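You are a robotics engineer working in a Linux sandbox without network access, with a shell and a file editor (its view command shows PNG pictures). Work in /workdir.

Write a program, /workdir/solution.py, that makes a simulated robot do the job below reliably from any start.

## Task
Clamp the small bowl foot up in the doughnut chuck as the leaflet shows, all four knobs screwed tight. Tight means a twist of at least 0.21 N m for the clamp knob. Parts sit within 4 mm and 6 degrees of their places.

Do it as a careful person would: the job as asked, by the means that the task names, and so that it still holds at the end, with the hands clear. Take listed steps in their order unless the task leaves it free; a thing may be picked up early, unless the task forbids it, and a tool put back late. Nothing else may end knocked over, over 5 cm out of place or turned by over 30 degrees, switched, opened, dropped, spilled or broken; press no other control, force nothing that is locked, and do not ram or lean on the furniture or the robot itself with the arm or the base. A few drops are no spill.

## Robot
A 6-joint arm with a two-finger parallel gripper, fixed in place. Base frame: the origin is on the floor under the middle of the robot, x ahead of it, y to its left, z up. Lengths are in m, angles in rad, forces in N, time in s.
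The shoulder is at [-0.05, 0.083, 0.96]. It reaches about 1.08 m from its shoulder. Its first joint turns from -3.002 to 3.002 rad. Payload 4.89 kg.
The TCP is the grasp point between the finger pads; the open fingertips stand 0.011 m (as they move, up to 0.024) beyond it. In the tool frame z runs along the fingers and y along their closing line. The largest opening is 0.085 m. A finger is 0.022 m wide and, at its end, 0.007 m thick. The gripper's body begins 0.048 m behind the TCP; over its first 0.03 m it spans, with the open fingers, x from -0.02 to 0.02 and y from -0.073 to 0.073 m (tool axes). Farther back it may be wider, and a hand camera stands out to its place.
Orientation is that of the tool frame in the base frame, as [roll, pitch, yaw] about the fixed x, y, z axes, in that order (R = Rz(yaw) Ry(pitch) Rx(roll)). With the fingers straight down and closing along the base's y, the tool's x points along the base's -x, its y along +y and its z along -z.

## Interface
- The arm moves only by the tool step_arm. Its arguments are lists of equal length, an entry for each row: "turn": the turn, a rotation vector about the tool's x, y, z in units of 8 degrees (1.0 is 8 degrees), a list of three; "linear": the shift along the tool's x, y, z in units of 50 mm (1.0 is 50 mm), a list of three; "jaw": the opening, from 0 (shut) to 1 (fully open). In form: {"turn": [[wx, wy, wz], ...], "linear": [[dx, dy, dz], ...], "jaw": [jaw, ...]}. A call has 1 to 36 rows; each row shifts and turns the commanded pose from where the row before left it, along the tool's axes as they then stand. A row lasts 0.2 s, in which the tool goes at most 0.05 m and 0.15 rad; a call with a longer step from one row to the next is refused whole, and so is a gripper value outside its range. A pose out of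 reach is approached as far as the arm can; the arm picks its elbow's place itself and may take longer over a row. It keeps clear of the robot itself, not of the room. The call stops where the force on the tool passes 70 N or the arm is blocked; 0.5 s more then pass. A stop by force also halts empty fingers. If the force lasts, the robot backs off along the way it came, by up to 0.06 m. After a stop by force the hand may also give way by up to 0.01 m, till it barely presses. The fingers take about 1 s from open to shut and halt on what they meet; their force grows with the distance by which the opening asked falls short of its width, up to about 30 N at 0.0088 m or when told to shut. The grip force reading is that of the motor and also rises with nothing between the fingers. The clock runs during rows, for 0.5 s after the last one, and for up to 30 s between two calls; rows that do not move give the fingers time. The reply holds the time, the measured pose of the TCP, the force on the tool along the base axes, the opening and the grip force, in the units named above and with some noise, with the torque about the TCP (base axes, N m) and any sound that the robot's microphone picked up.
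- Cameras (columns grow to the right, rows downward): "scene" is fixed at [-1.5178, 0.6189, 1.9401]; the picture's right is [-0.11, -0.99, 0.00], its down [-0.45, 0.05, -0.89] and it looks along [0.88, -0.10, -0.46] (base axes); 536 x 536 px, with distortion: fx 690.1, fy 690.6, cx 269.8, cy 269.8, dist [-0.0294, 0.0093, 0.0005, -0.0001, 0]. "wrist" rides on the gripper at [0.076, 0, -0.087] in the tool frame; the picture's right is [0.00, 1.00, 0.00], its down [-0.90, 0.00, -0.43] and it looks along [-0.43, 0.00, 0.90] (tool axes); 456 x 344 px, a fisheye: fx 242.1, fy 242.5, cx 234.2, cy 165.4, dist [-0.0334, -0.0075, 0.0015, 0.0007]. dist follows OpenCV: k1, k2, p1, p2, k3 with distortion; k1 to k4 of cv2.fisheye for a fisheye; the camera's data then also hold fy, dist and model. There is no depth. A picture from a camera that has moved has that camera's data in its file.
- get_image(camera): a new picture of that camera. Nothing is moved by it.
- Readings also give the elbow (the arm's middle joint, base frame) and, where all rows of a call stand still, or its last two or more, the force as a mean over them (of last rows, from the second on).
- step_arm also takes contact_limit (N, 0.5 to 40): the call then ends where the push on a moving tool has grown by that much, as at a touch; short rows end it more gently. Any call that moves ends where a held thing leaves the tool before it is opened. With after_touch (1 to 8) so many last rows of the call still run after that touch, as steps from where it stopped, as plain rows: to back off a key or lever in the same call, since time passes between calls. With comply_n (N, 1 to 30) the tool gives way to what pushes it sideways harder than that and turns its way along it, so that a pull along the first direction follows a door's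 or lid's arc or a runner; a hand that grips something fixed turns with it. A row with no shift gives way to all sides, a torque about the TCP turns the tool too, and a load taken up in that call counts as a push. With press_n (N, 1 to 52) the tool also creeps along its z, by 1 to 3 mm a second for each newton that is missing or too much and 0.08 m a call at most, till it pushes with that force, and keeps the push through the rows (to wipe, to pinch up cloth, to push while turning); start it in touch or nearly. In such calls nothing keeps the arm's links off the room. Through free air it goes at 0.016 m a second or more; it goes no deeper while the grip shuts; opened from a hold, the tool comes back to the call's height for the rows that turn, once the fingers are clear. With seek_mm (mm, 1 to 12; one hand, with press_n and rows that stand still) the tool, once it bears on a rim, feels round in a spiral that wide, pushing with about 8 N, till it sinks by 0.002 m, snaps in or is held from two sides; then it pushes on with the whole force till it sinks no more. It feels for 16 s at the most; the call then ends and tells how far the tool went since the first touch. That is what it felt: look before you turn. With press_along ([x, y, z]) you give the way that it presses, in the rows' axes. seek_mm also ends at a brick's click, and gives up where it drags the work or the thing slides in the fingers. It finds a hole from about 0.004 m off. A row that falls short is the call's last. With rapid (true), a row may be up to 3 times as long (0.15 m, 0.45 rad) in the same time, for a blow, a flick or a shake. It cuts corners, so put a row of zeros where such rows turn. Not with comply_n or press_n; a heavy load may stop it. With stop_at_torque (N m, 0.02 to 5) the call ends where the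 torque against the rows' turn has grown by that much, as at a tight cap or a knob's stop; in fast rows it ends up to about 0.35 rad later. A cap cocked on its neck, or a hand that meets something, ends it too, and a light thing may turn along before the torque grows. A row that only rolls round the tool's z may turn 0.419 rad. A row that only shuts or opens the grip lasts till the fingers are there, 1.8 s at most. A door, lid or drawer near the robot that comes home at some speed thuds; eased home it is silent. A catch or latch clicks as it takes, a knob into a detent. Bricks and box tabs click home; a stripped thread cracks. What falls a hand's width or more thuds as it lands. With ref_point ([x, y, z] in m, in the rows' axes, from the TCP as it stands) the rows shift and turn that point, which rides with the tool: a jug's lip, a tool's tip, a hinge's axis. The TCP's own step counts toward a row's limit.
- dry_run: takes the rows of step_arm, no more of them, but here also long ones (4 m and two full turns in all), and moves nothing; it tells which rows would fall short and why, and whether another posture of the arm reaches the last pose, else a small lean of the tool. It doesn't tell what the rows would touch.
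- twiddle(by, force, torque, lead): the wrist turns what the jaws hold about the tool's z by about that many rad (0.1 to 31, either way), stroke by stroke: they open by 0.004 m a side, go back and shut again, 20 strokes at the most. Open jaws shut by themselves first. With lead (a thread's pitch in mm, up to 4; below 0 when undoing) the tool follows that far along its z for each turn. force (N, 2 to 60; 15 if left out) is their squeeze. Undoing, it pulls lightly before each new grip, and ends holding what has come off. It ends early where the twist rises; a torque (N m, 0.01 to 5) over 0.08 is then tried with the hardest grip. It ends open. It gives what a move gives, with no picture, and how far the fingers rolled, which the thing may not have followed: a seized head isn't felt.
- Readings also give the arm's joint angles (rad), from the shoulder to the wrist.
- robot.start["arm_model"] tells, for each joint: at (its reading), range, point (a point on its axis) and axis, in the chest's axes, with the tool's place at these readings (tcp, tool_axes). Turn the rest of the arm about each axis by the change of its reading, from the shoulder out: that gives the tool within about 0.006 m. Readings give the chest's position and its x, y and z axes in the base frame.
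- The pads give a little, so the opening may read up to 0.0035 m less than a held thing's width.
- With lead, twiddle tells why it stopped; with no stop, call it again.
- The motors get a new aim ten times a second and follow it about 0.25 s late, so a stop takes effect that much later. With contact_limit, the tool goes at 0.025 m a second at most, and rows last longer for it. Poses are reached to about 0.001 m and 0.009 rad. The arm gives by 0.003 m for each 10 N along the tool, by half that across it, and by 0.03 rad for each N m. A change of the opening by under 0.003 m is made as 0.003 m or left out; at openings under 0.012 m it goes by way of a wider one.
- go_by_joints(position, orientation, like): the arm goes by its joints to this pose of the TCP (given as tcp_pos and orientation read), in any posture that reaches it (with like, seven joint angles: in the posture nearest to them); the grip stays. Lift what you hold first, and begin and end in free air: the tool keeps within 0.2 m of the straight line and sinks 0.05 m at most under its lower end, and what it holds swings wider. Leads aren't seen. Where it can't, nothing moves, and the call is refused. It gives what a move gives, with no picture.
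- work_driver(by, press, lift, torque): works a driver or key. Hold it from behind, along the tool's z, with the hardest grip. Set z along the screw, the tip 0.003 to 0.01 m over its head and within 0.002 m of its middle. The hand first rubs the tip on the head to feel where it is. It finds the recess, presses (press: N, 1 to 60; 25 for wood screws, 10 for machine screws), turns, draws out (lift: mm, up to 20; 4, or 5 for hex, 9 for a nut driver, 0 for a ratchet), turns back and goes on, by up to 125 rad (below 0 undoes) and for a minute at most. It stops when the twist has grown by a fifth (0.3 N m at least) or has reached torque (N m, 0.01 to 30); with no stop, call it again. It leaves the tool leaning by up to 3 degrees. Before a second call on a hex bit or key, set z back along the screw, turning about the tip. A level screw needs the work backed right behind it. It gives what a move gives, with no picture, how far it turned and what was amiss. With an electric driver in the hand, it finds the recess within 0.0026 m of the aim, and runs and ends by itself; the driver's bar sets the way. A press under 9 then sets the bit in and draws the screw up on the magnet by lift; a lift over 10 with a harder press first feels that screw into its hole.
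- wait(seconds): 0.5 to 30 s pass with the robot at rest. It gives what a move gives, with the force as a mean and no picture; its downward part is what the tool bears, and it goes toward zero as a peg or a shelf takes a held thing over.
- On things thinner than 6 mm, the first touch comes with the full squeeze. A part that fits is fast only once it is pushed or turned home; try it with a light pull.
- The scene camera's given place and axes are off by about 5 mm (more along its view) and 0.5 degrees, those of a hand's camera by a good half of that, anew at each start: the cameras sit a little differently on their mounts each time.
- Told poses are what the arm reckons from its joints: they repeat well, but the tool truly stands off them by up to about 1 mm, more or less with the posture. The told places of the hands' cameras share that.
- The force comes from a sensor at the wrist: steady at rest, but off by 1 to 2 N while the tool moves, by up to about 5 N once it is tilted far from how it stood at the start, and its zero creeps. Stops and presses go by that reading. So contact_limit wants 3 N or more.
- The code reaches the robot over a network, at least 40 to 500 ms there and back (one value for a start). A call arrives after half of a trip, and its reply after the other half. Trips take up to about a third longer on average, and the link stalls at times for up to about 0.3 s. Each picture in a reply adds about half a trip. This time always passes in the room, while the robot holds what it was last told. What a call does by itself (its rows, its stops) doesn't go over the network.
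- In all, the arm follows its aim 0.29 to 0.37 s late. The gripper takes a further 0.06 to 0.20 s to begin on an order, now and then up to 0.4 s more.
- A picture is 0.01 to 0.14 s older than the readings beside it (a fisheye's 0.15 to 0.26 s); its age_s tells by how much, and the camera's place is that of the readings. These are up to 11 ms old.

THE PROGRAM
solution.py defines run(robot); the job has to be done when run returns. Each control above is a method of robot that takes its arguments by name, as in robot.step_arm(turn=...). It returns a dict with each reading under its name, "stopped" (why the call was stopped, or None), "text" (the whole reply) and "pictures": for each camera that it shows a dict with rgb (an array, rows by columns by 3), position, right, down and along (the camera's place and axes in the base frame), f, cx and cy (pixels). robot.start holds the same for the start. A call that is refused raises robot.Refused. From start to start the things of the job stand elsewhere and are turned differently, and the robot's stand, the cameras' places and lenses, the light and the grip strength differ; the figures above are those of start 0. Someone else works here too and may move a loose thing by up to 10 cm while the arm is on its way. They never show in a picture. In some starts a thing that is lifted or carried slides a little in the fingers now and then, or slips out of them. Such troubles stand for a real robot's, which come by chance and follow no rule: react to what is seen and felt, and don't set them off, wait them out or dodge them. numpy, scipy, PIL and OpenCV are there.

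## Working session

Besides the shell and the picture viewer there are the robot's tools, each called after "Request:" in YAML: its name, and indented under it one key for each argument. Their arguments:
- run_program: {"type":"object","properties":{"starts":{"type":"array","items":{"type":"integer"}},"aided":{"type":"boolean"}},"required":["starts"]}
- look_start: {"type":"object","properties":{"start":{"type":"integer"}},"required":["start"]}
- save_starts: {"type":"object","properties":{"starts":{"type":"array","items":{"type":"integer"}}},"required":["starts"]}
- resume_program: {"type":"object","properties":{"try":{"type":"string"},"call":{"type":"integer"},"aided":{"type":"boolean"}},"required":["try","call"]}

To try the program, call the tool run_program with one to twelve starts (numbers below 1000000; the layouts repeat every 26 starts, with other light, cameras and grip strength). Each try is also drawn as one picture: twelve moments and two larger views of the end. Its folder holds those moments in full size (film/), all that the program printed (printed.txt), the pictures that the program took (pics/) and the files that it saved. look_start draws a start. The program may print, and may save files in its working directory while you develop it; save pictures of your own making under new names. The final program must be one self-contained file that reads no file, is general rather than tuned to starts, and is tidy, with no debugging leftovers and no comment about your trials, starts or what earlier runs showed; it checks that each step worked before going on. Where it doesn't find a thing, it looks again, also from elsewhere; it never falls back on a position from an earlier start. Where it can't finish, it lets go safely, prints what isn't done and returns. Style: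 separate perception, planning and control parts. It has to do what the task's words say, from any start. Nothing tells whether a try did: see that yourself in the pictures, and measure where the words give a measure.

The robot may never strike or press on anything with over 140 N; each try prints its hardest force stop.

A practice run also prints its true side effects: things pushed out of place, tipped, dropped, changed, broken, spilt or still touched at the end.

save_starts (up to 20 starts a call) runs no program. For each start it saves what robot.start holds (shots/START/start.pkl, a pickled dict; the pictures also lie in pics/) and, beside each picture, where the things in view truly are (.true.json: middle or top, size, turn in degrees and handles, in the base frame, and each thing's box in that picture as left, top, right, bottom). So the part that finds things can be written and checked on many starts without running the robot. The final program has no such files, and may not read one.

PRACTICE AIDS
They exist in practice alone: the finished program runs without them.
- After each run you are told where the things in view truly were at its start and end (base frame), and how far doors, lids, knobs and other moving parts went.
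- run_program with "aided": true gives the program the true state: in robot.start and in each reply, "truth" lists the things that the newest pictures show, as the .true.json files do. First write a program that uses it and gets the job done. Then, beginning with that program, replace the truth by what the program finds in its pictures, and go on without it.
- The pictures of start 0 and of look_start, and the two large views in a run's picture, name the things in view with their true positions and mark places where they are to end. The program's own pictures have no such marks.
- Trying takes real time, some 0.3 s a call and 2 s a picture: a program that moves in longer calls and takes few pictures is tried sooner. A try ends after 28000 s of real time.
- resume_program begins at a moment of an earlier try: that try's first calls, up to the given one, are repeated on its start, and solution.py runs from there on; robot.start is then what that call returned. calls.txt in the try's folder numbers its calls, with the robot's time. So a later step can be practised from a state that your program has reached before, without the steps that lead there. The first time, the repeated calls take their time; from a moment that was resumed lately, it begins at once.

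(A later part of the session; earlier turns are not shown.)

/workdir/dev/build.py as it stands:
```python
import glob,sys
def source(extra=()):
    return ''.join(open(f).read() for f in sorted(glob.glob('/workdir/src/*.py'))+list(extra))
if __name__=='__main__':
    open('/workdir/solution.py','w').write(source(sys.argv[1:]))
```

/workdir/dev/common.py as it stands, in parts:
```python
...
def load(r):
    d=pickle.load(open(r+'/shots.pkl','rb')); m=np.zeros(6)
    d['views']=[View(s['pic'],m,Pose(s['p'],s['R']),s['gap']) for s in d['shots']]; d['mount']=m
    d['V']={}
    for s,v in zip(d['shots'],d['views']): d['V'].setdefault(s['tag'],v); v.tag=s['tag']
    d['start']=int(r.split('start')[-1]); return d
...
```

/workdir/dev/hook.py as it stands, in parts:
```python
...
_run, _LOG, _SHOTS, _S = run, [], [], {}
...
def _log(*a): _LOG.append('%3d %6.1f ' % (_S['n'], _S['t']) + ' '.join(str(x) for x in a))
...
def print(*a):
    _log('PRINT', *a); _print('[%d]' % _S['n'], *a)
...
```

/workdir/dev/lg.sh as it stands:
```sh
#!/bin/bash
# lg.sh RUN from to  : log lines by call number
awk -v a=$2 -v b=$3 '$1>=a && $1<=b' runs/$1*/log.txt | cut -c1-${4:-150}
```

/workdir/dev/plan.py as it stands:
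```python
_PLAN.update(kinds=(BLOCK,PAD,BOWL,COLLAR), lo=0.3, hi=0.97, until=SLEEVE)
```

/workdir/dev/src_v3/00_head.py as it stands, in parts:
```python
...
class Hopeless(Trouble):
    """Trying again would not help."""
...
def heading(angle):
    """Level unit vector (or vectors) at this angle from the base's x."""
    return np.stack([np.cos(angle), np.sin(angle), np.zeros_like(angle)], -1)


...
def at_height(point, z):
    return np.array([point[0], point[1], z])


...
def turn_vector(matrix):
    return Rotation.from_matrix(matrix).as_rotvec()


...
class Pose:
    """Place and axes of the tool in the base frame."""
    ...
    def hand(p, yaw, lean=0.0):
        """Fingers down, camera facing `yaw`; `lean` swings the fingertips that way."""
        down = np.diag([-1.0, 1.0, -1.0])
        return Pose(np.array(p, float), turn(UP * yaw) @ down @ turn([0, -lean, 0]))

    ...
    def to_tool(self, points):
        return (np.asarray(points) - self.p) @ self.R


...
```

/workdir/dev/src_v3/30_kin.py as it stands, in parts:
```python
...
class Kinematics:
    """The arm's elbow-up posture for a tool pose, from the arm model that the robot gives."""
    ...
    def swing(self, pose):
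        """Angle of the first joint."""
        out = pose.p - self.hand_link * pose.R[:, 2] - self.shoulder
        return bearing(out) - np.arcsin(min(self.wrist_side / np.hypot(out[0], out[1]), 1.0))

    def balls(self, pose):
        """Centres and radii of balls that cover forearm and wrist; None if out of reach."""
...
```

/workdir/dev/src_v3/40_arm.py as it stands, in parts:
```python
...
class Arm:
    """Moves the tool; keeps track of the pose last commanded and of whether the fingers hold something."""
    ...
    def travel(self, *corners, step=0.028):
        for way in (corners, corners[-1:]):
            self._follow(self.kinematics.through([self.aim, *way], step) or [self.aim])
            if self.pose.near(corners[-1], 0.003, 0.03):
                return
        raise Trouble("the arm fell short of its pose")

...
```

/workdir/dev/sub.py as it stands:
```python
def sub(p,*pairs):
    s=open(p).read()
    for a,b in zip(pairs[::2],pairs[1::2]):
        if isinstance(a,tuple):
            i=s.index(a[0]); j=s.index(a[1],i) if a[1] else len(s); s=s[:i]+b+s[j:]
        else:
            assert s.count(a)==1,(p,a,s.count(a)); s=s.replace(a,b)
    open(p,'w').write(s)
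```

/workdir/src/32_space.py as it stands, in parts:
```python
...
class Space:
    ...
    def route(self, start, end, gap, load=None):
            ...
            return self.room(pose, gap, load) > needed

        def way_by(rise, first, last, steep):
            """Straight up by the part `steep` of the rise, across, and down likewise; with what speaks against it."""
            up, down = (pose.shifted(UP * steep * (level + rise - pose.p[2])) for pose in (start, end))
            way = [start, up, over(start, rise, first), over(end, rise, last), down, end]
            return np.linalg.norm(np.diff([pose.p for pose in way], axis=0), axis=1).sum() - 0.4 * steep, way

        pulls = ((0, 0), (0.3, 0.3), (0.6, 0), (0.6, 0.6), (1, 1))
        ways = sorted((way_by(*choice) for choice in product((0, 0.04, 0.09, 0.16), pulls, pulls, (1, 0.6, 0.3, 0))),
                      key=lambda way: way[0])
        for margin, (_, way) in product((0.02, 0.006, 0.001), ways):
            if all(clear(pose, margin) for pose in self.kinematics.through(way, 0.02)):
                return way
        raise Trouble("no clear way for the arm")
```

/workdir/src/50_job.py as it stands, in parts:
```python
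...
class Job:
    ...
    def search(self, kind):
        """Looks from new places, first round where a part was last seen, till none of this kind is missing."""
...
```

```bash
cd /workdir; export OMP_NUM_THREADS=1 OPENBLAS_NUM_THREADS=1; for r in runs/028_*; do echo == $r; grep -E "PRINT|INJ|TRACES|seek|LOWER False|PRESS" $r/log.txt | cut -c1-170 | awk '{ if ($0 ~ /seek/) print $1,"seek"; else print }' | head -18; done; grep -E "LOOK" runs/028_start140/log.txt | sed -n 9,20p;  grep -E "LOOK" runs/028_start151/log.txt | tail -7
```

```text
== runs/028_start131
 39   93.8 INJECTED centring block [-0.    -0.001  0.179]
 39   93.8 PRINT Trying again: injected slip of centring block.
 50  130.7 TRACES None None None
 58  159.5 TRACES hits 215 share 0.90 tilt 0.0 yaw 0.9 fit-true [-0.4  0.5  0. ] tilt 0 yaw 180.0 [ 0.017 -0.242  0.02 ] fill 1.00
 99  265.6 INJECTED rim pad [-0.     0.     0.183]
 99  265.6 PRINT Trying again: injected slip of rim pad.
109  295.9 TRACES hits 329 share 0.70 tilt 33.2 yaw 161.6 fit-true [-0.6  1.  -0.5] tilt 33 yaw -157.0 [-0.003  0.04   0.136] fill 0.86
118  322.5 PRINT Trying again: the part left the fingers.
129  357.2 TRACES hits 374 share 0.95 tilt 30.9 yaw 173.1 fit-true [-0.3  0.2 -0.6] tilt 31 yaw -171.0 [0.041 0.09  0.05 ] fill 0.91
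157  428.1 INJECTED bowl [-0.    -0.     0.211]
157  428.1 PRINT Trying again: injected slip of bowl.
167  460.6 TRACES hits 301 share 0.90 tilt 20.2 yaw 164.7 fit-true [-0.3  0.3  0.1] tilt 19 yaw -47.0 [-0.047 -0.05   0.129] fill 0.95
194  531.5 INJECTED cork collar [-0.    -0.001  0.199]
194  531.5 PRINT Trying again: injected slip of cork collar.
204  564.1 TRACES hits 363 share 0.80 tilt 55.8 yaw 162.1 fit-true [ 0.8  0.3 -0. ] tilt 56 yaw -162.0 [-0.007  0.053  0.095] fill 0.62
214  592.9 PRINT Trying again: the part left the fingers.
224  625.9 TRACES hits 373 share 0.61 tilt 67.0 yaw 144.9 fit-true [-0.   1.3  1.6] tilt 68 yaw 109.0 [-0.049  0.03   0.103] fill 0.62
232  652.7 PRINT Trying again: the fingers shut to 0 mm instead of 23 mm.
== runs/028_start133
 16   37.7 TRACES None None None
 23   58.9 TRACES None None None
 35   94.5 PRINT Trying again: the part left the fingers.
 46  132.8 TRACES hits 268 share 1.00 tilt 0.0 yaw 0.2 fit-true [-0.6  0.   0. ] tilt 0 yaw -50.0 [ 0.069 -0.176  0.02 ] fill 0.96
 57  163.1 INJECTED centring block [ 0.026 -0.069  0.218]
 57  163.1 PRINT Trying again: injected slip of centring block.
 67  198.5 TRACES None None None
 74  226.6 TRACES None None None
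 86  279.4 TRACES None None None
 93  305.4 TRACES hits 248 share 1.00 tilt 0.0 yaw -0.8 fit-true [-0.1  0.4  0. ] tilt 0 yaw -55.0 [ 0.068 -0.178  0.02 ] fill 0.96
119  380.1 INJECTED rim pad [0.02  0.062 0.198]
119  380.1 PRINT Trying again: injected slip of rim pad.
129  415.7 TRACES hits 403 share 0.96 tilt 0.4 yaw 162.7 fit-true [ 0.3 -0.3  0.8] tilt 0 yaw -88.0 [0.056 0.208 0.017] fill 1.00
138  445.5 PRINT Trying again: the part left the fingers.
148  482.2 TRACES hits 433 share 0.96 tilt 0.4 yaw 161.0 fit-true [-0.3  0.1  1.2] tilt 0 yaw -88.0 [0.056 0.201 0.017] fill 1.00
156  507.1 PRINT Trying again: the part left the fingers.
166  544.2 TRACES hits 439 share 0.96 tilt 0.4 yaw 173.6 fit-true [-0.4 -0.2  1.1] tilt 0 yaw -89.0 [0.057 0.198 0.017] fill 1.00
194  613.8 INJECTED bowl [ 0.    -0.     0.231]
== runs/028_start136
 43  109.8 INJECTED centring block [-0.     0.001  0.179]
 43  109.8 PRINT Trying again: injected slip of centring block.
 53  139.6 TRACES hits 174 share 0.77 tilt 9.0 yaw 161.9 fit-true [ 0.1 -0.3  0.1] tilt 11 yaw 133.0 [0.005 0.042 0.085] fill 0.47
 82  209.4 INJECTED rim pad [0.007 0.053 0.198]
 82  209.4 PRINT Trying again: injected slip of rim pad.
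 92  240.5 TRACES hits 427 share 0.98 tilt 0.1 yaw 162.2 fit-true [-0.5  0.6  1.1] tilt 0 yaw 160.0 [0.026 0.167 0.017] fill 0.99
122  307.9 INJECTED bowl [-0.017 -0.079  0.232]
122  307.9 PRINT Trying again: injected slip of bowl.
132  340.4 TRACES hits 328 share 0.91 tilt 0.0 yaw -0.3 fit-true [0.  0.3 0. ] tilt 0 yaw -105.0 [-0.038 -0.167  0.03 ] fill 0.80
160  410.5 INJECTED cork collar [-0.021  0.091  0.197]
160  410.5 PRINT Trying again: injected slip of cork collar.
169  437.1 TRACES hits 373 share 0.94 tilt 0.3 yaw 158.5 fit-true [-0.1  1.1  0. ] tilt 0 yaw 46.0 [-0.046  0.222  0.016] fill 0.94
190  489.0 PRESS True -0.5
190  489.0 PRINT Stopped: END OF TEST. Not done: stop sleeve, clamp ring, clamp knob.
== runs/028_start140
 37   92.5 INJECTED centring block [-0.001  0.     0.198]
 37   92.5 PRINT Trying again: injected slip of centring block.
 47  123.4 TRACES hits 195 share 0.87 tilt 7.7 yaw 170.7 fit-true [ 2.8 -2.2 25.3] tilt 172 yaw -146.0 [-0.005 -0.04   0.103] fill 0.83
 55  145.7 PRINT Trying again: the fingers shut to 0 mm instead of 32 mm.
 65  176.9 TRACES hits 188 share 0.84 tilt 7.7 yaw 160.4 fit-true [ 2.7 -2.3 25.7] tilt 172 yaw -146.0 [-0.005 -0.04   0.104] fill 0.83
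 73  200.4 PRINT Trying again: the fingers shut to 0 mm instead of 32 mm.
 83  232.2 TRACES hits 192 share 0.87 tilt 8.0 yaw 143.2 fit-true [ 2.9 -2.4 25.1] tilt 172 yaw -146.0 [-0.005 -0.04   0.103] fill 0.82
 91  255.8 PRINT Trying again: the fingers shut to 0 mm instead of 32 mm.
101  288.4 TRACES hits 188 share 0.84 tilt 7.2 yaw 138.5 fit-true [ 2.8 -2.  25.5] tilt 172 yaw -146.0 [-0.005 -0.04   0.103] fill 0.80
109  312.9 PRINT Trying again: the fingers shut to 0 mm instead of 32 mm.
119  346.1 TRACES hits 191 share 0.86 tilt 7.5 yaw 157.9 fit-true [ 2.7 -2.  25.3] tilt 172 yaw -146.0 [-0.005 -0.04   0.103] fill 0.83
127  373.8 PRINT Trying again: the fingers shut to 0 mm instead of 32 mm.
137  409.1 TRACES hits 194 share 0.87 tilt 7.5 yaw 155.0 fit-true [ 2.9 -1.8 25.1] tilt 172 yaw -146.0 [-0.005 -0.039  0.103] fill 0.82
145  434.2 PRINT Trying again: the fingers shut to 0 mm instead of 32 mm.
155  467.3 TRACES hits 189 share 0.84 tilt 7.4 yaw 164.2 fit-true [ 2.7 -2.  24.9] tilt 172 yaw -146.0 [-0.005 -0.04   0.103] fill 0.84
163  495.6 PRINT Trying again: the fingers shut to 0 mm instead of 32 mm.
173  531.6 TRACES hits 186 share 0.84 tilt 7.9 yaw 161.4 fit-true [ 3.  -2.3 24.8] tilt 172 yaw -146.0 [-0.005 -0.04   0.103] fill 0.83
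182  561.8 PRINT Trying again: the fingers shut to 0 mm instead of 32 mm.
== runs/028_start144
 16   39.4 TRACES None None None
 23   65.5 TRACES None None None
 29   84.3 TRACES None None None
 47  130.3 INJECTED centring block [ 0.002 -0.01   0.22 ]
 47  130.3 PRINT Trying again: injected slip of centring block.
 57  163.2 TRACES hits 161 share 0.86 tilt 48.4 yaw 170.2 fit-true [-0.7  0.4  0.5] tilt 50 yaw 63.0 [ 0.036 -0.121  0.05 ] fill 0.87
 93  261.9 PRINT Trying again: the fingers shut to 0 mm instead of 19 mm.
107  292.9 INJECTED rim pad [0.004 0.03  0.196]
107  292.9 PRINT Trying again: injected slip of rim pad.
117  321.9 TRACES hits 412 share 0.97 tilt 0.9 yaw 152.4 fit-true [-0.1 -0.6  0.2] tilt 0 yaw 18.0 [0.021 0.172 0.016] fill 0.98
145  390.2 INJECTED bowl [-0.026 -0.054  0.231]
145  390.2 PRINT Trying again: injected slip of bowl.
155  417.8 TRACES hits 349 share 0.97 tilt 0.0 yaw -0.2 fit-true [-0.  -0.5  0. ] tilt 0 yaw -46.0 [-0.139 -0.219  0.03 ] fill 0.88
182  489.4 INJECTED cork collar [-0.01   0.093  0.197]
182  489.4 PRINT Trying again: injected slip of cork collar.
193  524.1 TRACES hits 395 share 0.96 tilt 0.3 yaw 159.7 fit-true [ 0.9  0.1 -0.6] tilt 0 yaw 97.0 [-0.025  0.226  0.015] fill 0.99
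216  573.2 PRESS True -1.4
216  573.2 PRINT Stopped: END OF TEST. Not done: stop sleeve, clamp ring, clamp knob.
== runs/028_start151
 37   90.0 INJECTED centring block [-0.068 -0.096  0.219]
 37   90.0 PRINT Trying again: injected slip of centring block.
 46  113.1 TRACES hits 286 share 1.00 tilt 0.0 yaw -0.0 fit-true [-0.5 -0.3  0. ] tilt 0 yaw 61.0 [-0.112 -0.128  0.02 ] fill 0.98
 60  152.4 LOWER False 12.6 mm
61 seek
 75  197.6 INJECTED rim pad [0.    0.004 0.197]
 75  197.6 PRINT Trying again: injected slip of rim pad.
 85  227.2 TRACES hits 394 share 0.92 tilt 0.5 yaw 162.4 fit-true [ 0.  -0.1 -0.9] tilt 180 yaw -166.0 [-0.018  0.194  0.015] fill 0.99
116  304.4 INJECTED bowl [-0.039 -0.081  0.191]
116  304.4 PRINT Trying again: injected slip of bowl.
125  328.4 TRACES hits 290 share 0.86 tilt 180.0 yaw 17.8 fit-true [0.2 0.1 0. ] tilt 180 yaw -166.0 [-0.075 -0.251  0.03 ] fill 0.40
139  397.2 PRINT Stopped: the hand has no room to take the bowl. Not done: bowl, cork collar, stop sleeve, clamp ring, clamp knob.
 23   53.1 LOOK 8 check_load
 29   74.0 LOOK 9 take
 35   86.7 LOOK 10 check_load
 40   97.6 LOOK 11 search
 42  106.5 LOOK 12 search
 45  117.5 LOOK 13 search
 47  123.4 LOOK 14 search
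 50  131.8 LOOK 15 take
 58  151.2 LOOK 16 search
 60  160.0 LOOK 17 search
 63  171.0 LOOK 18 search
 65  176.9 LOOK 19 search
114  298.8 LOOK 29 check_load
119  311.1 LOOK 30 search
121  319.8 LOOK 31 search
123  324.9 LOOK 32 search
125  328.4 LOOK 33 search
129  366.5 LOOK 34 take
135  379.0 LOOK 35 check_load
```

```bash
cd /workdir; python3 - <<'E'
exec(open('dev/sub.py').read())
sub('src/32_space.py', 'product((0, 0.04, 0.09, 0.16), pulls, pulls, (1, 0.6, 0.3, 0))', 'product(rises, pulls, pulls, (1, 0.6, 0.3, 0))',
'        pulls = ((0, 0), (0.3, 0.3), (0.6, 0), (0.6, 0.6), (1, 1))\n', '        rises, pulls = (0, 0.013, 0.04, 0.09, 0.16), ((0, 0), (0.3, 0.3), (0.6, 0), (0.6, 0.6), (1, 1))\n')
E
echo "_PLAN.update(kinds=(SLEEVE,RING), p=0.7, lo=0.0, hi=0.97, until=KNOB)" > dev/plan.py; python3 dev/build.py dev/hook.py dev/drop.py dev/plan.py
```

```text
(no output)
```

Request:
run_program:
  starts: [132,134,137,141,149,152]
  aided: true

```text
start 132: the program ran to its end; ended at 844 s after 292 calls; force stops 0; side effects: none; picture: runs/029_start132/film.png
truly, at the start (base frame, m): centring block middle [0.692, 0.331, 0.76], turned -42.0 degrees; rim pad middle [0.252, 0.806, 0.744], turned -51.0 degrees; small tenoned bowl middle [0.545, 0.266, 0.77], turned 160.0 degrees; cork collar middle [0.12, 0.702, 0.744], turned 25.0 degrees; clamp ring middle [0.42, 0.5, 0.746], turned -133.0 degrees; stop sleeve middle [0.66, 0.12, 0.771], turned 128.0 degrees; stop sleeve middle [0.657, 0.21, 0.771], turned 172.0 degrees; stop sleeve middle [0.76, 0.282, 0.771], turned 163.0 degrees; stop sleeve middle [0.62, 0.182, 0.771], turned -173.0 degrees; clamp knob middle [0.247, 0.612, 0.749], turned -161.0 degrees; clamp knob middle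 [0.395, 0.326, 0.749], turned -104.0 degrees; clamp knob middle [0.315, 0.642, 0.749], turned 86.0 degrees; clamp knob middle [0.337, 0.386, 0.749], turned 123.0 degrees; shaft guide middle [0.055, 0.786, 0.744], turned -45.0 degrees; mill spring middle [-0.008, 0.808, 0.748], turned -45.0 degrees
truly, at the end (base frame, m): rim pad middle [0.549, 0.412, 0.8], turned -51.0 degrees; small tenoned bowl middle [0.55, 0.412, 0.834], turned 161.0 degrees; cork collar middle [0.551, 0.412, 0.854], turned 24.0 degrees; clamp ring middle [0.551, 0.411, 0.865], turned -135.0 degrees; stop sleeve middle [0.55, 0.333, 0.827], turned -154.0 degrees; stop sleeve middle [0.55, 0.491, 0.827], turned -165.0 degrees; stop sleeve middle [0.472, 0.412, 0.827], turned 17.0 degrees; clamp knob middle [0.247, 0.612, 0.749], turned -161.0 degrees; clamp knob middle [0.395, 0.326, 0.749], turned -104.0 degrees; clamp knob middle [0.315, 0.642, 0.749], turned 86.0 degrees; clamp knob middle [0.337, 0.386, 0.749], turned 123.0 degrees; doughnut chuck leaflet middle [0.678, 0.564, 0.887], turned -45.0 degrees
[56] Trying again: the part left the fingers.
[90] Trying again: the part left the fingers.
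[146] Trying again: injected slip of stop sleeve.
[160] Trying again: injected slip of stop sleeve.
[174] Trying again: injected slip of stop sleeve.
[188] Trying again: injected slip of stop sleeve.
[256] Trying again: the part left the fingers.
[270] Trying again: injected slip of clamp ring.
[291] Stopped: END OF TEST. Not done: clamp knob.
calls 292 pics 67 cpu 61

start 134: the program ran to its end; ended at 1255 s after 413 calls; force stops 0; side effects: chuck sleeve on the floor; picture: runs/029_start134/film.png
truly, at the start (base frame, m): centring block middle [0.875, 0.386, 0.76], turned -39.0 degrees; rim pad middle [0.425, 0.838, 0.744], turned 129.0 degrees; small tenoned bowl middle [0.776, 0.289, 0.77], turned -62.0 degrees; cork collar middle [0.308, 0.685, 0.744], turned -157.0 degrees; clamp ring middle [0.584, 0.636, 0.746], turned -46.0 degrees; stop sleeve middle [1.002, 0.398, 0.771], turned -24.0 degrees; stop sleeve middle [0.663, 0.267, 0.771], turned 54.0 degrees; stop sleeve middle [0.629, 0.497, 0.771], turned -5.0 degrees; stop sleeve middle [0.904, 0.254, 0.771], turned -135.0 degrees; clamp knob middle [0.536, 0.501, 0.749], turned -134.0 degrees; clamp knob middle [0.605, 0.414, 0.749], turned 26.0 degrees; clamp knob middle [0.429, 0.606, 0.749], turned -19.0 degrees; clamp knob middle [0.478, 0.72, 0.749], turned 125.0 degrees
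truly, at the end (base frame, m): rim pad middle [0.727, 0.448, 0.8], turned 129.0 degrees; small tenoned bowl middle [0.727, 0.447, 0.834], turned -62.0 degrees; cork collar middle [0.727, 0.447, 0.854], turned -158.0 degrees; clamp ring middle [0.584, 0.636, 0.746], turned -46.0 degrees; stop sleeve middle [0.727, 0.369, 0.827], turned -9.0 degrees; stop sleeve middle [0.806, 0.446, 0.827], turned 24.0 degrees; stop sleeve middle [0.648, 0.447, 0.827], turned 55.0 degrees; stop sleeve middle [0.054, -0.318, 0.009], turned 142.0 degrees; clamp knob middle [0.536, 0.501, 0.749], turned -134.0 degrees; clamp knob middle [0.579, 0.448, 0.749], turned 40.0 degrees; clamp knob middle [0.429, 0.606, 0.749], turned -19.0 degrees; clamp knob middle [0.478, 0.72, 0.749], turned 125.0 degrees; doughnut chuck leaflet middle [0.835, 0.625, 0.887], turned -45.0 degrees
[123] Trying again: injected slip of stop sleeve.
[226] Trying again: the fingers shut to 0 mm instead of 19 mm.
[319] Trying again: the stop sleeve is not where it was, or something has come in its way.
[412] Stopped: a stop sleeve is nowhere to be seen. Not done: stop sleeve, clamp ring, clamp knob.
calls 413 pics 144 cpu 191

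start 137: the program ran to its end; ended at 581 s after 210 calls; force stops 0; side effects: none; picture: runs/029_start137/film.png
truly, at the start (base frame, m): centring block middle [0.646, 0.321, 0.76], turned 163.0 degrees; rim pad middle [0.327, 0.699, 0.744], turned 134.0 degrees; small tenoned bowl middle [0.527, 0.205, 0.77], turned 111.0 degrees; cork collar middle [0.236, 0.85, 0.744], turned -141.0 degrees; clamp ring middle [0.416, 0.513, 0.746], turned -36.0 degrees; stop sleeve middle [0.841, 0.264, 0.771], turned 54.0 degrees; stop sleeve middle [0.651, 0.168, 0.771], turned -46.0 degrees; stop sleeve middle [0.847, 0.443, 0.771], turned -151.0 degrees; stop sleeve middle [0.719, 0.116, 0.771], turned 46.0 degrees; clamp knob middle [0.257, 0.613, 0.749], turned 173.0 degrees; clamp knob middle [0.046, 0.708, 0.749], turned -29.0 degrees; clamp knob middle [0.277, 0.451, 0.749], turned -45.0 degrees; clamp knob middle [0.463, 0.318, 0.749], turned 53.0 degrees
truly, at the end (base frame, m): rim pad middle [0.551, 0.412, 0.8], turned 134.0 degrees; small tenoned bowl middle [0.551, 0.412, 0.834], turned 111.0 degrees; cork collar middle [0.551, 0.411, 0.854], turned -140.0 degrees; clamp ring middle [0.416, 0.513, 0.746], turned -36.0 degrees; stop sleeve middle [0.471, 0.412, 0.827], turned 114.0 degrees; stop sleeve middle [0.572, 0.226, 0.749], turned -113.0 degrees; stop sleeve middle [0.743, 0.388, 0.749], turned 23.0 degrees; stop sleeve middle [0.684, 0.33, 0.749], turned 32.0 degrees; clamp knob middle [0.257, 0.613, 0.749], turned 173.0 degrees; clamp knob middle [0.046, 0.708, 0.749], turned -29.0 degrees; clamp knob middle [0.277, 0.451, 0.749], turned -45.0 degrees; clamp knob middle [0.721, 0.221, 0.749], turned 53.0 degrees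; doughnut chuck leaflet middle [0.613, 0.628, 0.887], turned -46.0 degrees
[50] Trying again: the hand touched something on its way.
[125] Trying again: injected slip of stop sleeve.
[139] Trying again: injected slip of stop sleeve.
[162] Trying again: injected slip of stop sleeve.
[198] Trying again: injected slip of stop sleeve.
[209] Stopped: the hand has no room to take the stop sleeve. Not done: stop sleeve, clamp ring, clamp knob.
calls 210 pics 52 cpu 70

start 141: the program ran to its end; ended at 284 s after 103 calls; force stops 0; side effects: none; picture: runs/029_start141/film.png
truly, at the start (base frame, m): centring block middle [0.184, -0.749, 0.76], turned -137.0 degrees; rim pad middle [0.723, -0.255, 0.744], turned 9.0 degrees; small tenoned bowl middle [0.073, -0.576, 0.77], turned 4.0 degrees; cork collar middle [0.62, -0.11, 0.744], turned 155.0 degrees; clamp ring middle [0.44, -0.383, 0.746], turned -125.0 degrees; stop sleeve middle [0.156, -0.648, 0.771], turned 124.0 degrees; stop sleeve middle [0.152, -0.839, 0.771], turned 70.0 degrees; stop sleeve middle [0.111, -0.707, 0.771], turned -73.0 degrees; stop sleeve middle [-0.017, -0.652, 0.771], turned -46.0 degrees; clamp knob middle [0.195, -0.514, 0.749], turned 42.0 degrees; clamp knob middle [0.26, -0.344, 0.749], turned -100.0 degrees; clamp knob middle [0.649, -0.427, 0.749], turned -125.0 degrees; clamp knob middle [0.433, -0.172, 0.749], turned -103.0 degrees; doughnut chuck leaflet middle [0.484, -0.623, 0.887], turned -135.0 degrees
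truly, at the end (base frame, m): centring block middle [0.184, -0.749, 0.76], turned -137.0 degrees; rim pad middle [0.723, -0.255, 0.744], turned 9.0 degrees; small tenoned bowl middle [0.073, -0.576, 0.77], turned 4.0 degrees; cork collar middle [0.62, -0.11, 0.744], turned 155.0 degrees; clamp ring middle [0.44, -0.383, 0.746], turned -125.0 degrees; stop sleeve middle [0.156, -0.648, 0.771], turned 124.0 degrees; stop sleeve middle [0.152, -0.839, 0.771], turned 70.0 degrees; stop sleeve middle [0.111, -0.707, 0.771], turned -73.0 degrees; stop sleeve middle [-0.017, -0.652, 0.771], turned -46.0 degrees; clamp knob middle [0.195, -0.514, 0.749], turned 42.0 degrees; clamp knob middle [0.26, -0.344, 0.749], turned -100.0 degrees; clamp knob middle [0.649, -0.427, 0.749], turned -125.0 degrees; clamp knob middle [0.433, -0.172, 0.749], turned -103.0 degrees; doughnut chuck leaflet middle [0.484, -0.623, 0.887], turned -135.0 degrees
[24] Trying again: the arm fell short of its pose.
[32] Trying again: the arm fell short of its pose.
[43] Trying again: the arm fell short of its pose.
[52] Trying again: the arm fell short of its pose.
[60] Trying again: the arm fell short of its pose.
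[68] Trying again: the arm fell short of its pose.
[76] Trying again: the arm fell short of its pose.
[84] Trying again: the arm fell short of its pose.
[92] Trying again: the arm fell short of its pose.
[101] Stopped: the arm fell short of its pose. Not done: centring block, rim pad, bowl, cork collar, stop sleeve, clamp ring, clamp knob.
calls 103 pics 39 cpu 51

start 149: the program ran to its end; ended at 725 s after 259 calls; force stops 0; side effects: none; picture: runs/029_start149/film.png
truly, at the start (base frame, m): centring block middle [0.792, 0.198, 0.76], turned -156.0 degrees; rim pad middle [0.392, 0.878, 0.744], turned 108.0 degrees; small tenoned bowl middle [0.662, 0.277, 0.77], turned 130.0 degrees; cork collar middle [0.321, 0.693, 0.744], turned -65.0 degrees; clamp ring middle [0.553, 0.578, 0.746], turned -57.0 degrees; stop sleeve middle [0.875, 0.289, 0.771], turned 16.0 degrees; stop sleeve middle [0.95, 0.357, 0.771], turned 76.0 degrees; stop sleeve middle [0.805, 0.438, 0.771], turned 112.0 degrees; clamp knob middle [0.514, 0.392, 0.749], turned 173.0 degrees; clamp knob middle [0.412, 0.505, 0.749], turned -54.0 degrees; clamp knob middle [0.569, 0.364, 0.749], turned -158.0 degrees; clamp knob middle [0.407, 0.636, 0.749], turned 127.0 degrees
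truly, at the end (base frame, m): rim pad middle [0.656, 0.448, 0.8], turned 123.0 degrees; small tenoned bowl middle [0.656, 0.447, 0.834], turned 125.0 degrees; cork collar middle [0.655, 0.447, 0.854], turned -66.0 degrees; clamp ring middle [0.553, 0.578, 0.746], turned -57.0 degrees; stop sleeve middle [0.657, 0.367, 0.827], turned 75.0 degrees; stop sleeve middle [0.741, 0.334, 0.749], turned 14.0 degrees; stop sleeve middle [0.578, 0.447, 0.827], turned 75.0 degrees; stop sleeve middle [0.832, 0.389, 0.749], turned 28.0 degrees; clamp knob middle [0.514, 0.392, 0.749], turned 173.0 degrees; clamp knob middle [0.412, 0.505, 0.749], turned -54.0 degrees; clamp knob middle [0.826, 0.277, 0.749], turned -128.0 degrees; clamp knob middle [0.407, 0.636, 0.749], turned 127.0 degrees; doughnut chuck leaflet middle [0.764, 0.626, 0.887], turned -45.0 degrees
[149] Trying again: injected slip of stop sleeve.
[163] Trying again: injected slip of stop sleeve.
[184] Trying again: injected slip of stop sleeve.
[198] Trying again: injected slip of stop sleeve.
[258] Stopped: the hand has no room to take the stop sleeve. Not done: stop sleeve, clamp ring, clamp knob.
calls 259 pics 73 cpu 100

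start 152: the program ran to its end; ended at 625 s after 243 calls; force stops 0; side effects: none; picture: runs/029_start152/film.png
truly, at the start (base frame, m): centring block middle [0.717, 0.245, 0.76], turned -42.0 degrees; rim pad middle [0.303, 0.739, 0.744], turned -101.0 degrees; small tenoned bowl middle [0.536, 0.219, 0.77], turned 68.0 degrees; cork collar middle [0.155, 0.612, 0.744], turned -43.0 degrees; clamp ring middle [0.451, 0.56, 0.746], turned -45.0 degrees; stop sleeve middle [0.707, 0.096, 0.771], turned -37.0 degrees; stop sleeve middle [0.878, 0.327, 0.771], turned -124.0 degrees; stop sleeve middle [0.802, 0.301, 0.771], turned 51.0 degrees; stop sleeve middle [0.673, 0.149, 0.771], turned 78.0 degrees; clamp knob middle [0.455, 0.352, 0.749], turned 0.0 degrees; clamp knob middle [0.415, 0.399, 0.749], turned 17.0 degrees; clamp knob middle [0.353, 0.473, 0.749], turned 133.0 degrees; clamp knob middle [0.239, 0.539, 0.749], turned -60.0 degrees; doughnut chuck leaflet middle [0.685, 0.569, 0.887], turned -45.0 degrees
truly, at the end (base frame, m): rim pad middle [0.585, 0.375, 0.8], turned -101.0 degrees; small tenoned bowl middle [0.586, 0.377, 0.834], turned 68.0 degrees; cork collar middle [0.585, 0.377, 0.854], turned -44.0 degrees; clamp ring middle [0.586, 0.376, 0.864], turned -45.0 degrees; stop sleeve middle [0.585, 0.297, 0.827], turned -37.0 degrees; stop sleeve middle [0.586, 0.455, 0.827], turned 81.0 degrees; stop sleeve middle [0.507, 0.376, 0.827], turned 48.0 degrees; clamp knob middle [0.298, 0.599, 0.749], turned 15.0 degrees; clamp knob middle [0.415, 0.399, 0.749], turned 17.0 degrees; clamp knob middle [0.353, 0.473, 0.749], turned 133.0 degrees; clamp knob middle [0.239, 0.539, 0.749], turned -60.0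 degrees; doughnut chuck leaflet middle [0.685, 0.569, 0.887], turned -45.0 degrees
[106] Trying again: injected slip of stop sleeve.
[120] Trying again: injected slip of stop sleeve.
[183] Trying again: injected slip of stop sleeve.
[223] Trying again: injected slip of clamp ring.
[242] Stopped: END OF TEST. Not done: clamp knob.
calls 243 pics 57 cpu 45
```

```bash
cd /workdir; dev/lg.sh 029_start141 14 33 | cut -c1-330; echo; dev/lg.sh 029_start137 42 58 | cut -c1-200
```

```text
 14   25.9 LOOK 6 survey
 14   25.9 SURVEY [ 0.306  -0.5146  0.7961] [ 0.0018 -0.0001  0.0019  0.0014 -0.0004 -0.0003] missing ['stop sleeve']
 15   34.8    step 21  [ 0.2173 -0.4405  1.0389] gap 0.0851 F [-0.4  0.4  0.1]    
 16   34.8 LOOK 7 search
 16   34.8 LEAD stop sleeve [ 0.212 -0.173  0.01 ] 1
 16   34.8 TRACES None None None
 17   42.6    step 26  [ 0.6512 -0.4141  0.8438] gap 0.0851 F [0.1 0.6 0.6]    
 18   42.6 LOOK 8 search
 19   47.2    step 19  [ 0.5914 -0.4163  0.8442] gap 0.0851 F [-0.3  0.3 -0.2]    
 20   47.2 LOOK 9 search
 21   50.2    step 11  [ 0.6207 -0.4032  0.8435] gap 0.0851 F [-0.6  0.4  0. ]    
 22   50.2 LOOK 10 search
 22   50.2 LEAD stop sleeve [0.177 0.27  0.01 ] 4
 22   50.2 TRACES None None None
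 23   58.5    step 28  [ 0.128  -0.5435  0.9139] gap 0.0851 F [-1.   0.3 -0.7]    
 24   59.4    step 4  [ 0.1271 -0.5431  0.9129] gap 0.0851 F [-0.9  0.  -0.9]    
 24   59.4 PRINT Trying again: the arm fell short of its pose.
 25   63.9    step 19  [ 0.2192 -0.4408  1.0395] gap 0.0851 F [-0.6 -0.4  0. ]    
 26   63.9 LOOK 11 search
 26   63.9 LEAD stop sleeve [ 0.214 -0.173  0.01 ] 1
 26   63.9 TRACES None None None
 27   71.5    step 24  [ 0.6212 -0.4059  0.8445] gap 0.0851 F [-0.4  0.4  0.8]    
 28   71.5 LOOK 12 search
 29   74.5    step 11  [ 0.5911 -0.4179  0.8445] gap 0.0851 F [-0.6  0.5 -0.2]    
 30   74.5 LOOK 13 search
 30   74.5 LEAD stop sleeve [0.178 0.27  0.01 ] 3
 30   74.5 TRACES None None None
 31   81.6    step 27  [ 0.143  -0.557   0.9147] gap 0.0851 F [-0.7 -0.1 -0.6]    
 32   82.5    step 5  [ 0.1421 -0.5567  0.9135] gap 0.0851 F [-0.7  0.2 -0.6]    
 32   82.5 PRINT Trying again: the arm fell short of its pose.
 33   87.0    step 19  [ 0.2212 -0.4424  1.0399] gap 0.0851 F [-0.6 -0.3  0.5]    

 42   97.7    step 27 {'contact_limit': 4} [0.5501 0.412  0.85  ] gap 0.0320 F [-0.4  0.3  0.1] in row 27: the force on the tool changed by as much as
 42   97.7 LOWER True -0.2 mm
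 43   99.4    step 3  [0.5501 0.412  0.85  ] gap 0.0440 F [ 0.1  0.4 -0.1]    
 44  105.4    step 26 {'contact_limit': 10} [0.55   0.412  0.9541] gap 0.0440 F [ 0.1 -0.1 -0.2]    
 44  105.4 TAKE rim pad [0.046 0.361 0.004] tilt 0 lean 0 yaw -0 seats True cost -0.0051
 45  111.2    step 23  [0.2853 0.7391 0.8394] gap 0.0440 F [ 0.5  0.3 -0.1]    
 46  112.9    step 3  [0.2853 0.7391 0.8394] gap 0.0308 F [0.3 0.4 0.2]    
 47  112.9 LOOK 12 take
 47  112.9 ADJ [0.  0.1 0. ] fit-true [-1.  -0.3  0. ] tilt 0 yaw 134.0
 48  115.0    step 3  [0.2852 0.7391 0.8386] gap 0.0308 F [0.1 0.5 0.2]    
 49  119.6    step 18 {'contact_limit': 6} [0.2857 0.7393 0.7715] gap 0.0308 F [0.2 0.3 0.6] in row 18: the force on the tool changed by as much as wa
 50  122.0    step 8  [0.2856 0.7393 0.8383] gap 0.0312 F [-0.1  0.2 -0.6]    
 50  122.0 PRINT Trying again: the hand touched something on its way.
 51  124.5    step 9  [0.2791 0.6641 0.9278] gap 0.0308 F [ 0.2  0.5 -0.1]    
 52  126.7    step 3  [0.2789 0.6637 0.9277] gap 0.0853 F [0.1 0.6 0. ]    
 53  126.7 LOOK 13 search
 54  134.7    step 31  [0.3346 0.7773 0.9226] gap 0.0853 F [0.2 0.  0.2]    
 55  134.7 LOOK 14 search
 56  142.8    step 35  [0.335  0.7735 0.9226] gap 0.0853 F [ 0.5  1.1 -0.4]    
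 57  142.8 LOOK 15 search
 58  147.7    step 19  [0.3321 0.7755 0.9229] gap 0.0853 F [ 1.4  1.1 -0.2]    
```

```bash
cd /workdir; dev/lg.sh 029_start137 58 63 | cut -c1-200; ls runs/029_start141; sed -n 22,26p runs/029_start141/calls.txt | cut -c1-600
```

```text
 58  147.7    step 19  [0.3321 0.7755 0.9229] gap 0.0853 F [ 1.4  1.1 -0.2]    
 59  147.7 LOOK 16 search
 59  147.7 LEAD rim pad [0.107 0.409 0.01 ] 4
 59  147.7 TRACES hits 400 share 0.94 tilt 0.0 yaw -3.6 fit-true [-0.9 -0.3  0. ] tilt 0 yaw 133.0 [0.119 0.411 0.004] fill 1.00
 59  147.7 TAKE rim pad [0.119 0.411 0.004] tilt 0 lean 0 yaw -4 seats True cost -0.0050
 60  156.0    step 17  [0.3797 0.7428 0.8383] gap 0.0853 F [ 0.6  0.2 -0.2]    
 61  158.1    step 3  [0.3797 0.7428 0.8384] gap 0.0312 F [ 0.4  0.3 -0.3]    
 62  158.1 LOOK 17 take
 62  158.1 ADJ [2.7 2.2 0. ] fit-true [-0.8 -0.5  0. ] tilt 0 yaw 133.0
 63  160.2    step 3  [0.3821 0.745  0.8382] gap 0.0312 F [ 0.1  0.7 -0.3]    
calls.txt
film
film.png
log.txt
pics
printed.txt
shots.pkl
solution.py
22 50.3 s get_image
23 58.5 s step_arm
24 59.4 s step_arm
25 63.9 s step_arm
26 63.9 s get_image
```

```bash
cd /workdir; cat >> dev/hook.py <<'E'
_travel0 = Arm.travel
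def _travel(s, *c, **k):
    try: return _travel0(s, *c, **k)
    except Trouble as t:
        if 'fell short' in str(t):
            _log('SHORT', s.pose.p - c[-1].p, turn_vector(c[-1].R.T @ s.pose.R), 'want', c[-1].p, c[-1].R.ravel(), ' '.join(_S['rep']['text'].split()))
            if _S.get('halt'): raise Hopeless('halt')
        raise
Arm.travel = _travel
E
echo "_S['halt']=1; _PLAN.update(kinds=(), until=BLOCK)" > dev/plan.py; python3 dev/build.py dev/hook.py dev/drop.py dev/plan.py
```

```text
(no output)
```

Request:
run_program:
  starts: [141]
  aided: true

```text
start 141: the program ran to its end; ended at 65 s after 25 calls; force stops 0; side effects: none; picture: runs/030_start141/film.png
truly, at the start (base frame, m): centring block middle [0.184, -0.749, 0.76], turned -137.0 degrees; rim pad middle [0.723, -0.255, 0.744], turned 9.0 degrees; small tenoned bowl middle [0.073, -0.576, 0.77], turned 4.0 degrees; cork collar middle [0.62, -0.11, 0.744], turned 155.0 degrees; clamp ring middle [0.44, -0.383, 0.746], turned -125.0 degrees; stop sleeve middle [0.156, -0.648, 0.771], turned 124.0 degrees; stop sleeve middle [0.152, -0.839, 0.771], turned 70.0 degrees; stop sleeve middle [0.111, -0.707, 0.771], turned -73.0 degrees; stop sleeve middle [-0.017, -0.652, 0.771], turned -46.0 degrees; clamp knob middle [0.195, -0.514, 0.749], turned 42.0 degrees; clamp knob middle [0.26, -0.344, 0.749], turned -100.0 degrees; clamp knob middle [0.649, -0.427, 0.749], turned -125.0 degrees; clamp knob middle [0.433, -0.172, 0.749], turned -103.0 degrees; doughnut chuck leaflet middle [0.484, -0.623, 0.887], turned -135.0 degrees
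truly, at the end (base frame, m): centring block middle [0.184, -0.749, 0.76], turned -137.0 degrees; rim pad middle [0.723, -0.255, 0.744], turned 9.0 degrees; small tenoned bowl middle [0.073, -0.576, 0.77], turned 4.0 degrees; cork collar middle [0.62, -0.11, 0.744], turned 155.0 degrees; clamp ring middle [0.44, -0.383, 0.746], turned -125.0 degrees; stop sleeve middle [0.156, -0.648, 0.771], turned 124.0 degrees; stop sleeve middle [0.152, -0.839, 0.771], turned 70.0 degrees; stop sleeve middle [0.111, -0.707, 0.771], turned -73.0 degrees; stop sleeve middle [-0.017, -0.652, 0.771], turned -46.0 degrees; clamp knob middle [0.195, -0.514, 0.749], turned 42.0 degrees; clamp knob middle [0.26, -0.344, 0.749], turned -100.0 degrees; clamp knob middle [0.649, -0.427, 0.749], turned -125.0 degrees; clamp knob middle [0.433, -0.172, 0.749], turned -103.0 degrees; doughnut chuck leaflet middle [0.484, -0.623, 0.887], turned -135.0 degrees
[24] Stopped: halt. Not done: centring block, rim pad, bowl, cork collar, stop sleeve, clamp ring, clamp knob.
calls 25 pics 11 cpu 10
```

```bash
cd /workdir; grep SHORT runs/030*/log.txt; python3 -c "
import pickle;d=pickle.load(open('shots/0/start.pkl','rb'))['arm_model'];print(d['range'],d['at'])"
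```

```text
 24   59.8 SHORT [0.0313 0.0083 0.0405] [0.053  0.0179 0.0758] want [ 0.0968 -0.5524  0.8736] [-0.7956  0.033   0.6049  0.0263  0.9995 -0.02   -0.6052  0.     -0.7961] time_s: 59.8 tcp_pos: [0.1281, -0.5441, 0.9141] orientation: [3.138, 0.632, 3.014] ft_force: [-1.3, 0.1, -0.9] moment: [-0.02, -0.26, -0.02] finger_gap: 0.0851 gripper_force: 0.1 joint angles: [-1.965, 0.258, 0.0, 1.979, 2.042, 0.967, -1.899] elbow: [0.0249, -0.103, 1.3709] out of reach, approached as far as the arm can: row 1 (row 1: the arm would meet the robot's body; short by 0.025 m and 0.035 rad) joints allow a turn about the tool's z of: [4.887, -1.047] chest position: [-0.0, 0.0002, 0.9601] chest axes: [[1.0, 0.0, 0.0], [0.0, 1.0, 0.0], [0.0, 0.0, 1.0]]
[[-2.96706, 2.96706], [-1.65806, 1.95477], [0.0, 0.0], [0.03491, 2.86234], [-1.15192, 4.76475], [-2.96706, 2.96706], [-3.05433, 3.05433]] [0.92398, -0.06109, 0.0, 1.75388, 1.69262, 1.5708, 0.92415]
```

View /workdir/runs/030_start141/film.png

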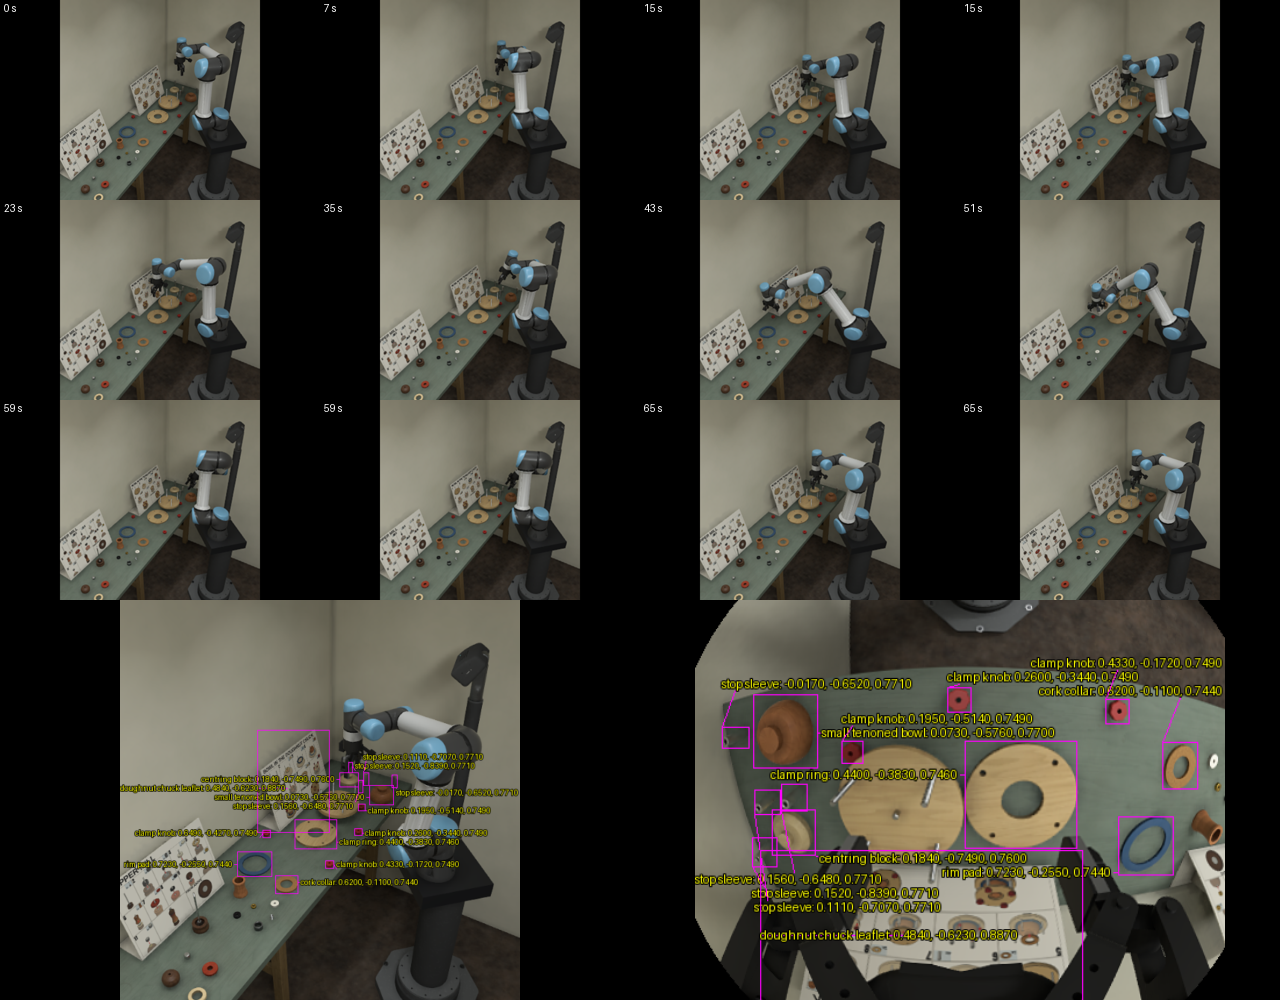

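```bash
cd /workdir; cat > dev/probe.py <<'E'
def run(robot):
    K = Kinematics(robot.start); arm = Arm(robot, K); np.set_printoptions(precision=3, suppress=True)
    arm.travel(Pose.hand([0.55, 0, 1.1], 0)); arm.travel(Pose.hand([0.2, -0.55, 1.05], -1.3))
    for sign in (-1, 1):
      if sign > 0: arm.travel(Pose.hand([0.55, 0, 1.1], 0)); arm.travel(Pose.hand([0.2, 0.55, 1.05], 1.3))
      for rad, z in product((0.45, 0.6, 0.75, 0.9), (0.8, 1.0)):
        poses = [Pose.hand(at_height(K.shoulder + rad * heading(a), z), a) for a in sign * np.arange(1.3, 2.7, 0.04)]
        turns, shifts, last = [], [], arm.aim
        for pose in poses:
            turns.append((turn_vector(last.R.T @ pose.R) / np.radians(8)).tolist()); shifts.append((last.to_tool(pose.p) / 0.05).tolist()); last = pose
        r = robot.dry_run(turn=turns, linear=shifts, jaw=[1.0] * len(poses))
        import re
        m = re.search(r'row (\d+)', r['text']); i = m and int(m[1]) - 1
        b = m and K.balls(poses[i])
        print(rad, z, m and ('swing %.2f' % K.swing(poses[i])), b and b[0][[0, 3]].ravel(), r['text'][:110].replace('\n', ' '))
E
python3 dev/build.py dev/probe.py
```

```text
(no output)
```

Request:
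run_program:
  starts: [141]
  aided: true

```text
start 141: the program ran to its end; ended at 24 s after 20 calls; force stops 0; side effects: none; picture: runs/031_start141/film.png
truly, at the start (base frame, m): centring block middle [0.184, -0.749, 0.76], turned -137.0 degrees; rim pad middle [0.723, -0.255, 0.744], turned 9.0 degrees; small tenoned bowl middle [0.073, -0.576, 0.77], turned 4.0 degrees; cork collar middle [0.62, -0.11, 0.744], turned 155.0 degrees; clamp ring middle [0.44, -0.383, 0.746], turned -125.0 degrees; stop sleeve middle [0.156, -0.648, 0.771], turned 124.0 degrees; stop sleeve middle [0.152, -0.839, 0.771], turned 70.0 degrees; stop sleeve middle [0.111, -0.707, 0.771], turned -73.0 degrees; stop sleeve middle [-0.017, -0.652, 0.771], turned -46.0 degrees; clamp knob middle [0.195, -0.514, 0.749], turned 42.0 degrees; clamp knob middle [0.26, -0.344, 0.749], turned -100.0 degrees; clamp knob middle [0.649, -0.427, 0.749], turned -125.0 degrees; clamp knob middle [0.433, -0.172, 0.749], turned -103.0 degrees; doughnut chuck leaflet middle [0.484, -0.623, 0.887], turned -135.0 degrees
truly, at the end (base frame, m): centring block middle [0.184, -0.749, 0.76], turned -137.0 degrees; rim pad middle [0.723, -0.255, 0.744], turned 9.0 degrees; small tenoned bowl middle [0.073, -0.576, 0.77], turned 4.0 degrees; cork collar middle [0.62, -0.11, 0.744], turned 155.0 degrees; clamp ring middle [0.44, -0.383, 0.746], turned -125.0 degrees; stop sleeve middle [0.156, -0.648, 0.771], turned 124.0 degrees; stop sleeve middle [0.152, -0.839, 0.771], turned 70.0 degrees; stop sleeve middle [0.111, -0.707, 0.771], turned -73.0 degrees; stop sleeve middle [-0.017, -0.652, 0.771], turned -46.0 degrees; clamp knob middle [0.195, -0.514, 0.749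], turned 42.0 degrees; clamp knob middle [0.26, -0.344, 0.749], turned -100.0 degrees; clamp knob middle [0.649, -0.427, 0.749], turned -125.0 degrees; clamp knob middle [0.433, -0.172, 0.749], turned -103.0 degrees; walnut pencil pot middle [0.17, 0.764, 0.893], turned 45.0 degrees; shavings tub middle [0.262, 0.87, 0.9], turned 45.0 degrees
078 -0.299  1.242] would fall short: row 10, 11, 12, 13, 14, 15, 16, 17, 18, 19, 20, 21, 22, 23, 24, 25, 26, 27, 28, 29, 30, 31, 
0.6 0.8 swing -1.97 [-0.016 -0.201  1.327 -0.138 -0.442  1.042] would fall short: row 12, 13, 14, 15, 16, 17, 18, 19, 20, 21, 22, 23, 24, 25, 26, 27, 28, 29, 30, 31, 32, 33, 
0.6 1.0 swing -1.93 [ 0.027 -0.109  1.37  -0.12  -0.45   1.242] would fall short: row 11, 12, 13, 14, 15, 16, 17, 18, 19, 20, 21, 22, 23, 24, 25, 26, 27, 28, 29, 30, 31, 32, 
0.75 0.8 swing -2.16 [-0.105 -0.26   1.253 -0.305 -0.523  1.042] would fall short: row 18, 19, 20, 21, 22, 23, 24, 25, 26, 27, 28, 29, 30, 31, 32, 33, 34, 35 (row 18: the arm 
0.75 1.0 swing -2.00 [-0.038 -0.231  1.303 -0.217 -0.575  1.242] would fall short: row 14, 15, 16, 17, 18, 19, 20, 21, 22, 23, 24, 25, 26, 27, 28, 29, 30, 31, 32, 33, 34, 35 (
0.9 0.8 swing -2.65 [-0.291 -0.196  1.098 -0.642 -0.362  1.042] would fall short: row 31, 32, 33, 34, 35 (row 31: the arm would meet the robot's body; short by 0.03 m and 0.0
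0.9 1.0 swing -1.45 None would fall short: row 1, 2, 3, 4, 5, 6, 7, 8, 9, 10, 11, 12, 13, 14, 15, 16, 17, 18, 19, 20, 21, 22, 23, 24, 2
0.45 0.8 swing 2.24 [-0.016  0.086  1.37  -0.134  0.267  1.042] would fall short: row 32, 33, 34, 35 (row 32: the arm would meet the robot's body; short by 0.018 m and 0.035 
0.45 1.0 swing 1.80 [ 0.061 -0.036  1.384 -0.001  0.324  1.242] would fall short: row 21, 22, 23, 24, 25, 26, 27, 28, 29, 30, 31, 32, 33, 34, 35 (row 21: the arm would meet t
0.6 0.8 swing 2.19 [-0.071  0.171  1.327 -0.213  0.401  1.042] would fall short: row 29, 30, 31, 32, 33, 34, 35 (row 29: the arm would meet the robot's body; short by 0.008 
0.6 1.0 swing 2.23 [-0.016  0.086  1.37  -0.229  0.39   1.242] would fall short: row 30, 31, 32, 33, 34, 35 (row 30: the arm would meet the robot's body; short by 0.023 m an
0.75 0.8 swing 2.20 [-0.127  0.245  1.253 -0.305  0.523  1.042] would fall short: row 28, 29, 30, 31, 32, 33, 34, 35 (row 28: the arm would meet the robot's body; short by 0.
0.75 1.0 swing 2.20 [-0.093  0.199  1.303 -0.305  0.523  1.242] would fall short: row 28, 29, 30, 31, 32, 33, 34, 35 (row 28: the arm would meet the robot's body; short by 0.
0.9 0.8 swing 2.15 [-0.166  0.333  1.098 -0.362  0.668  1.042] would fall short: row 26, 27, 28, 29, 30, 31, 32, 33, 34, 35 (row 26: the arm would meet the robot's body; sho
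0.9 1.0 swing 1.15 None would fall short: row 1, 2, 3, 4, 5, 6, 7, 8, 9, 10, 11, 12, 13, 14, 15, 16, 17, 18, 19, 20, 21, 22, 23, 24, 2
```

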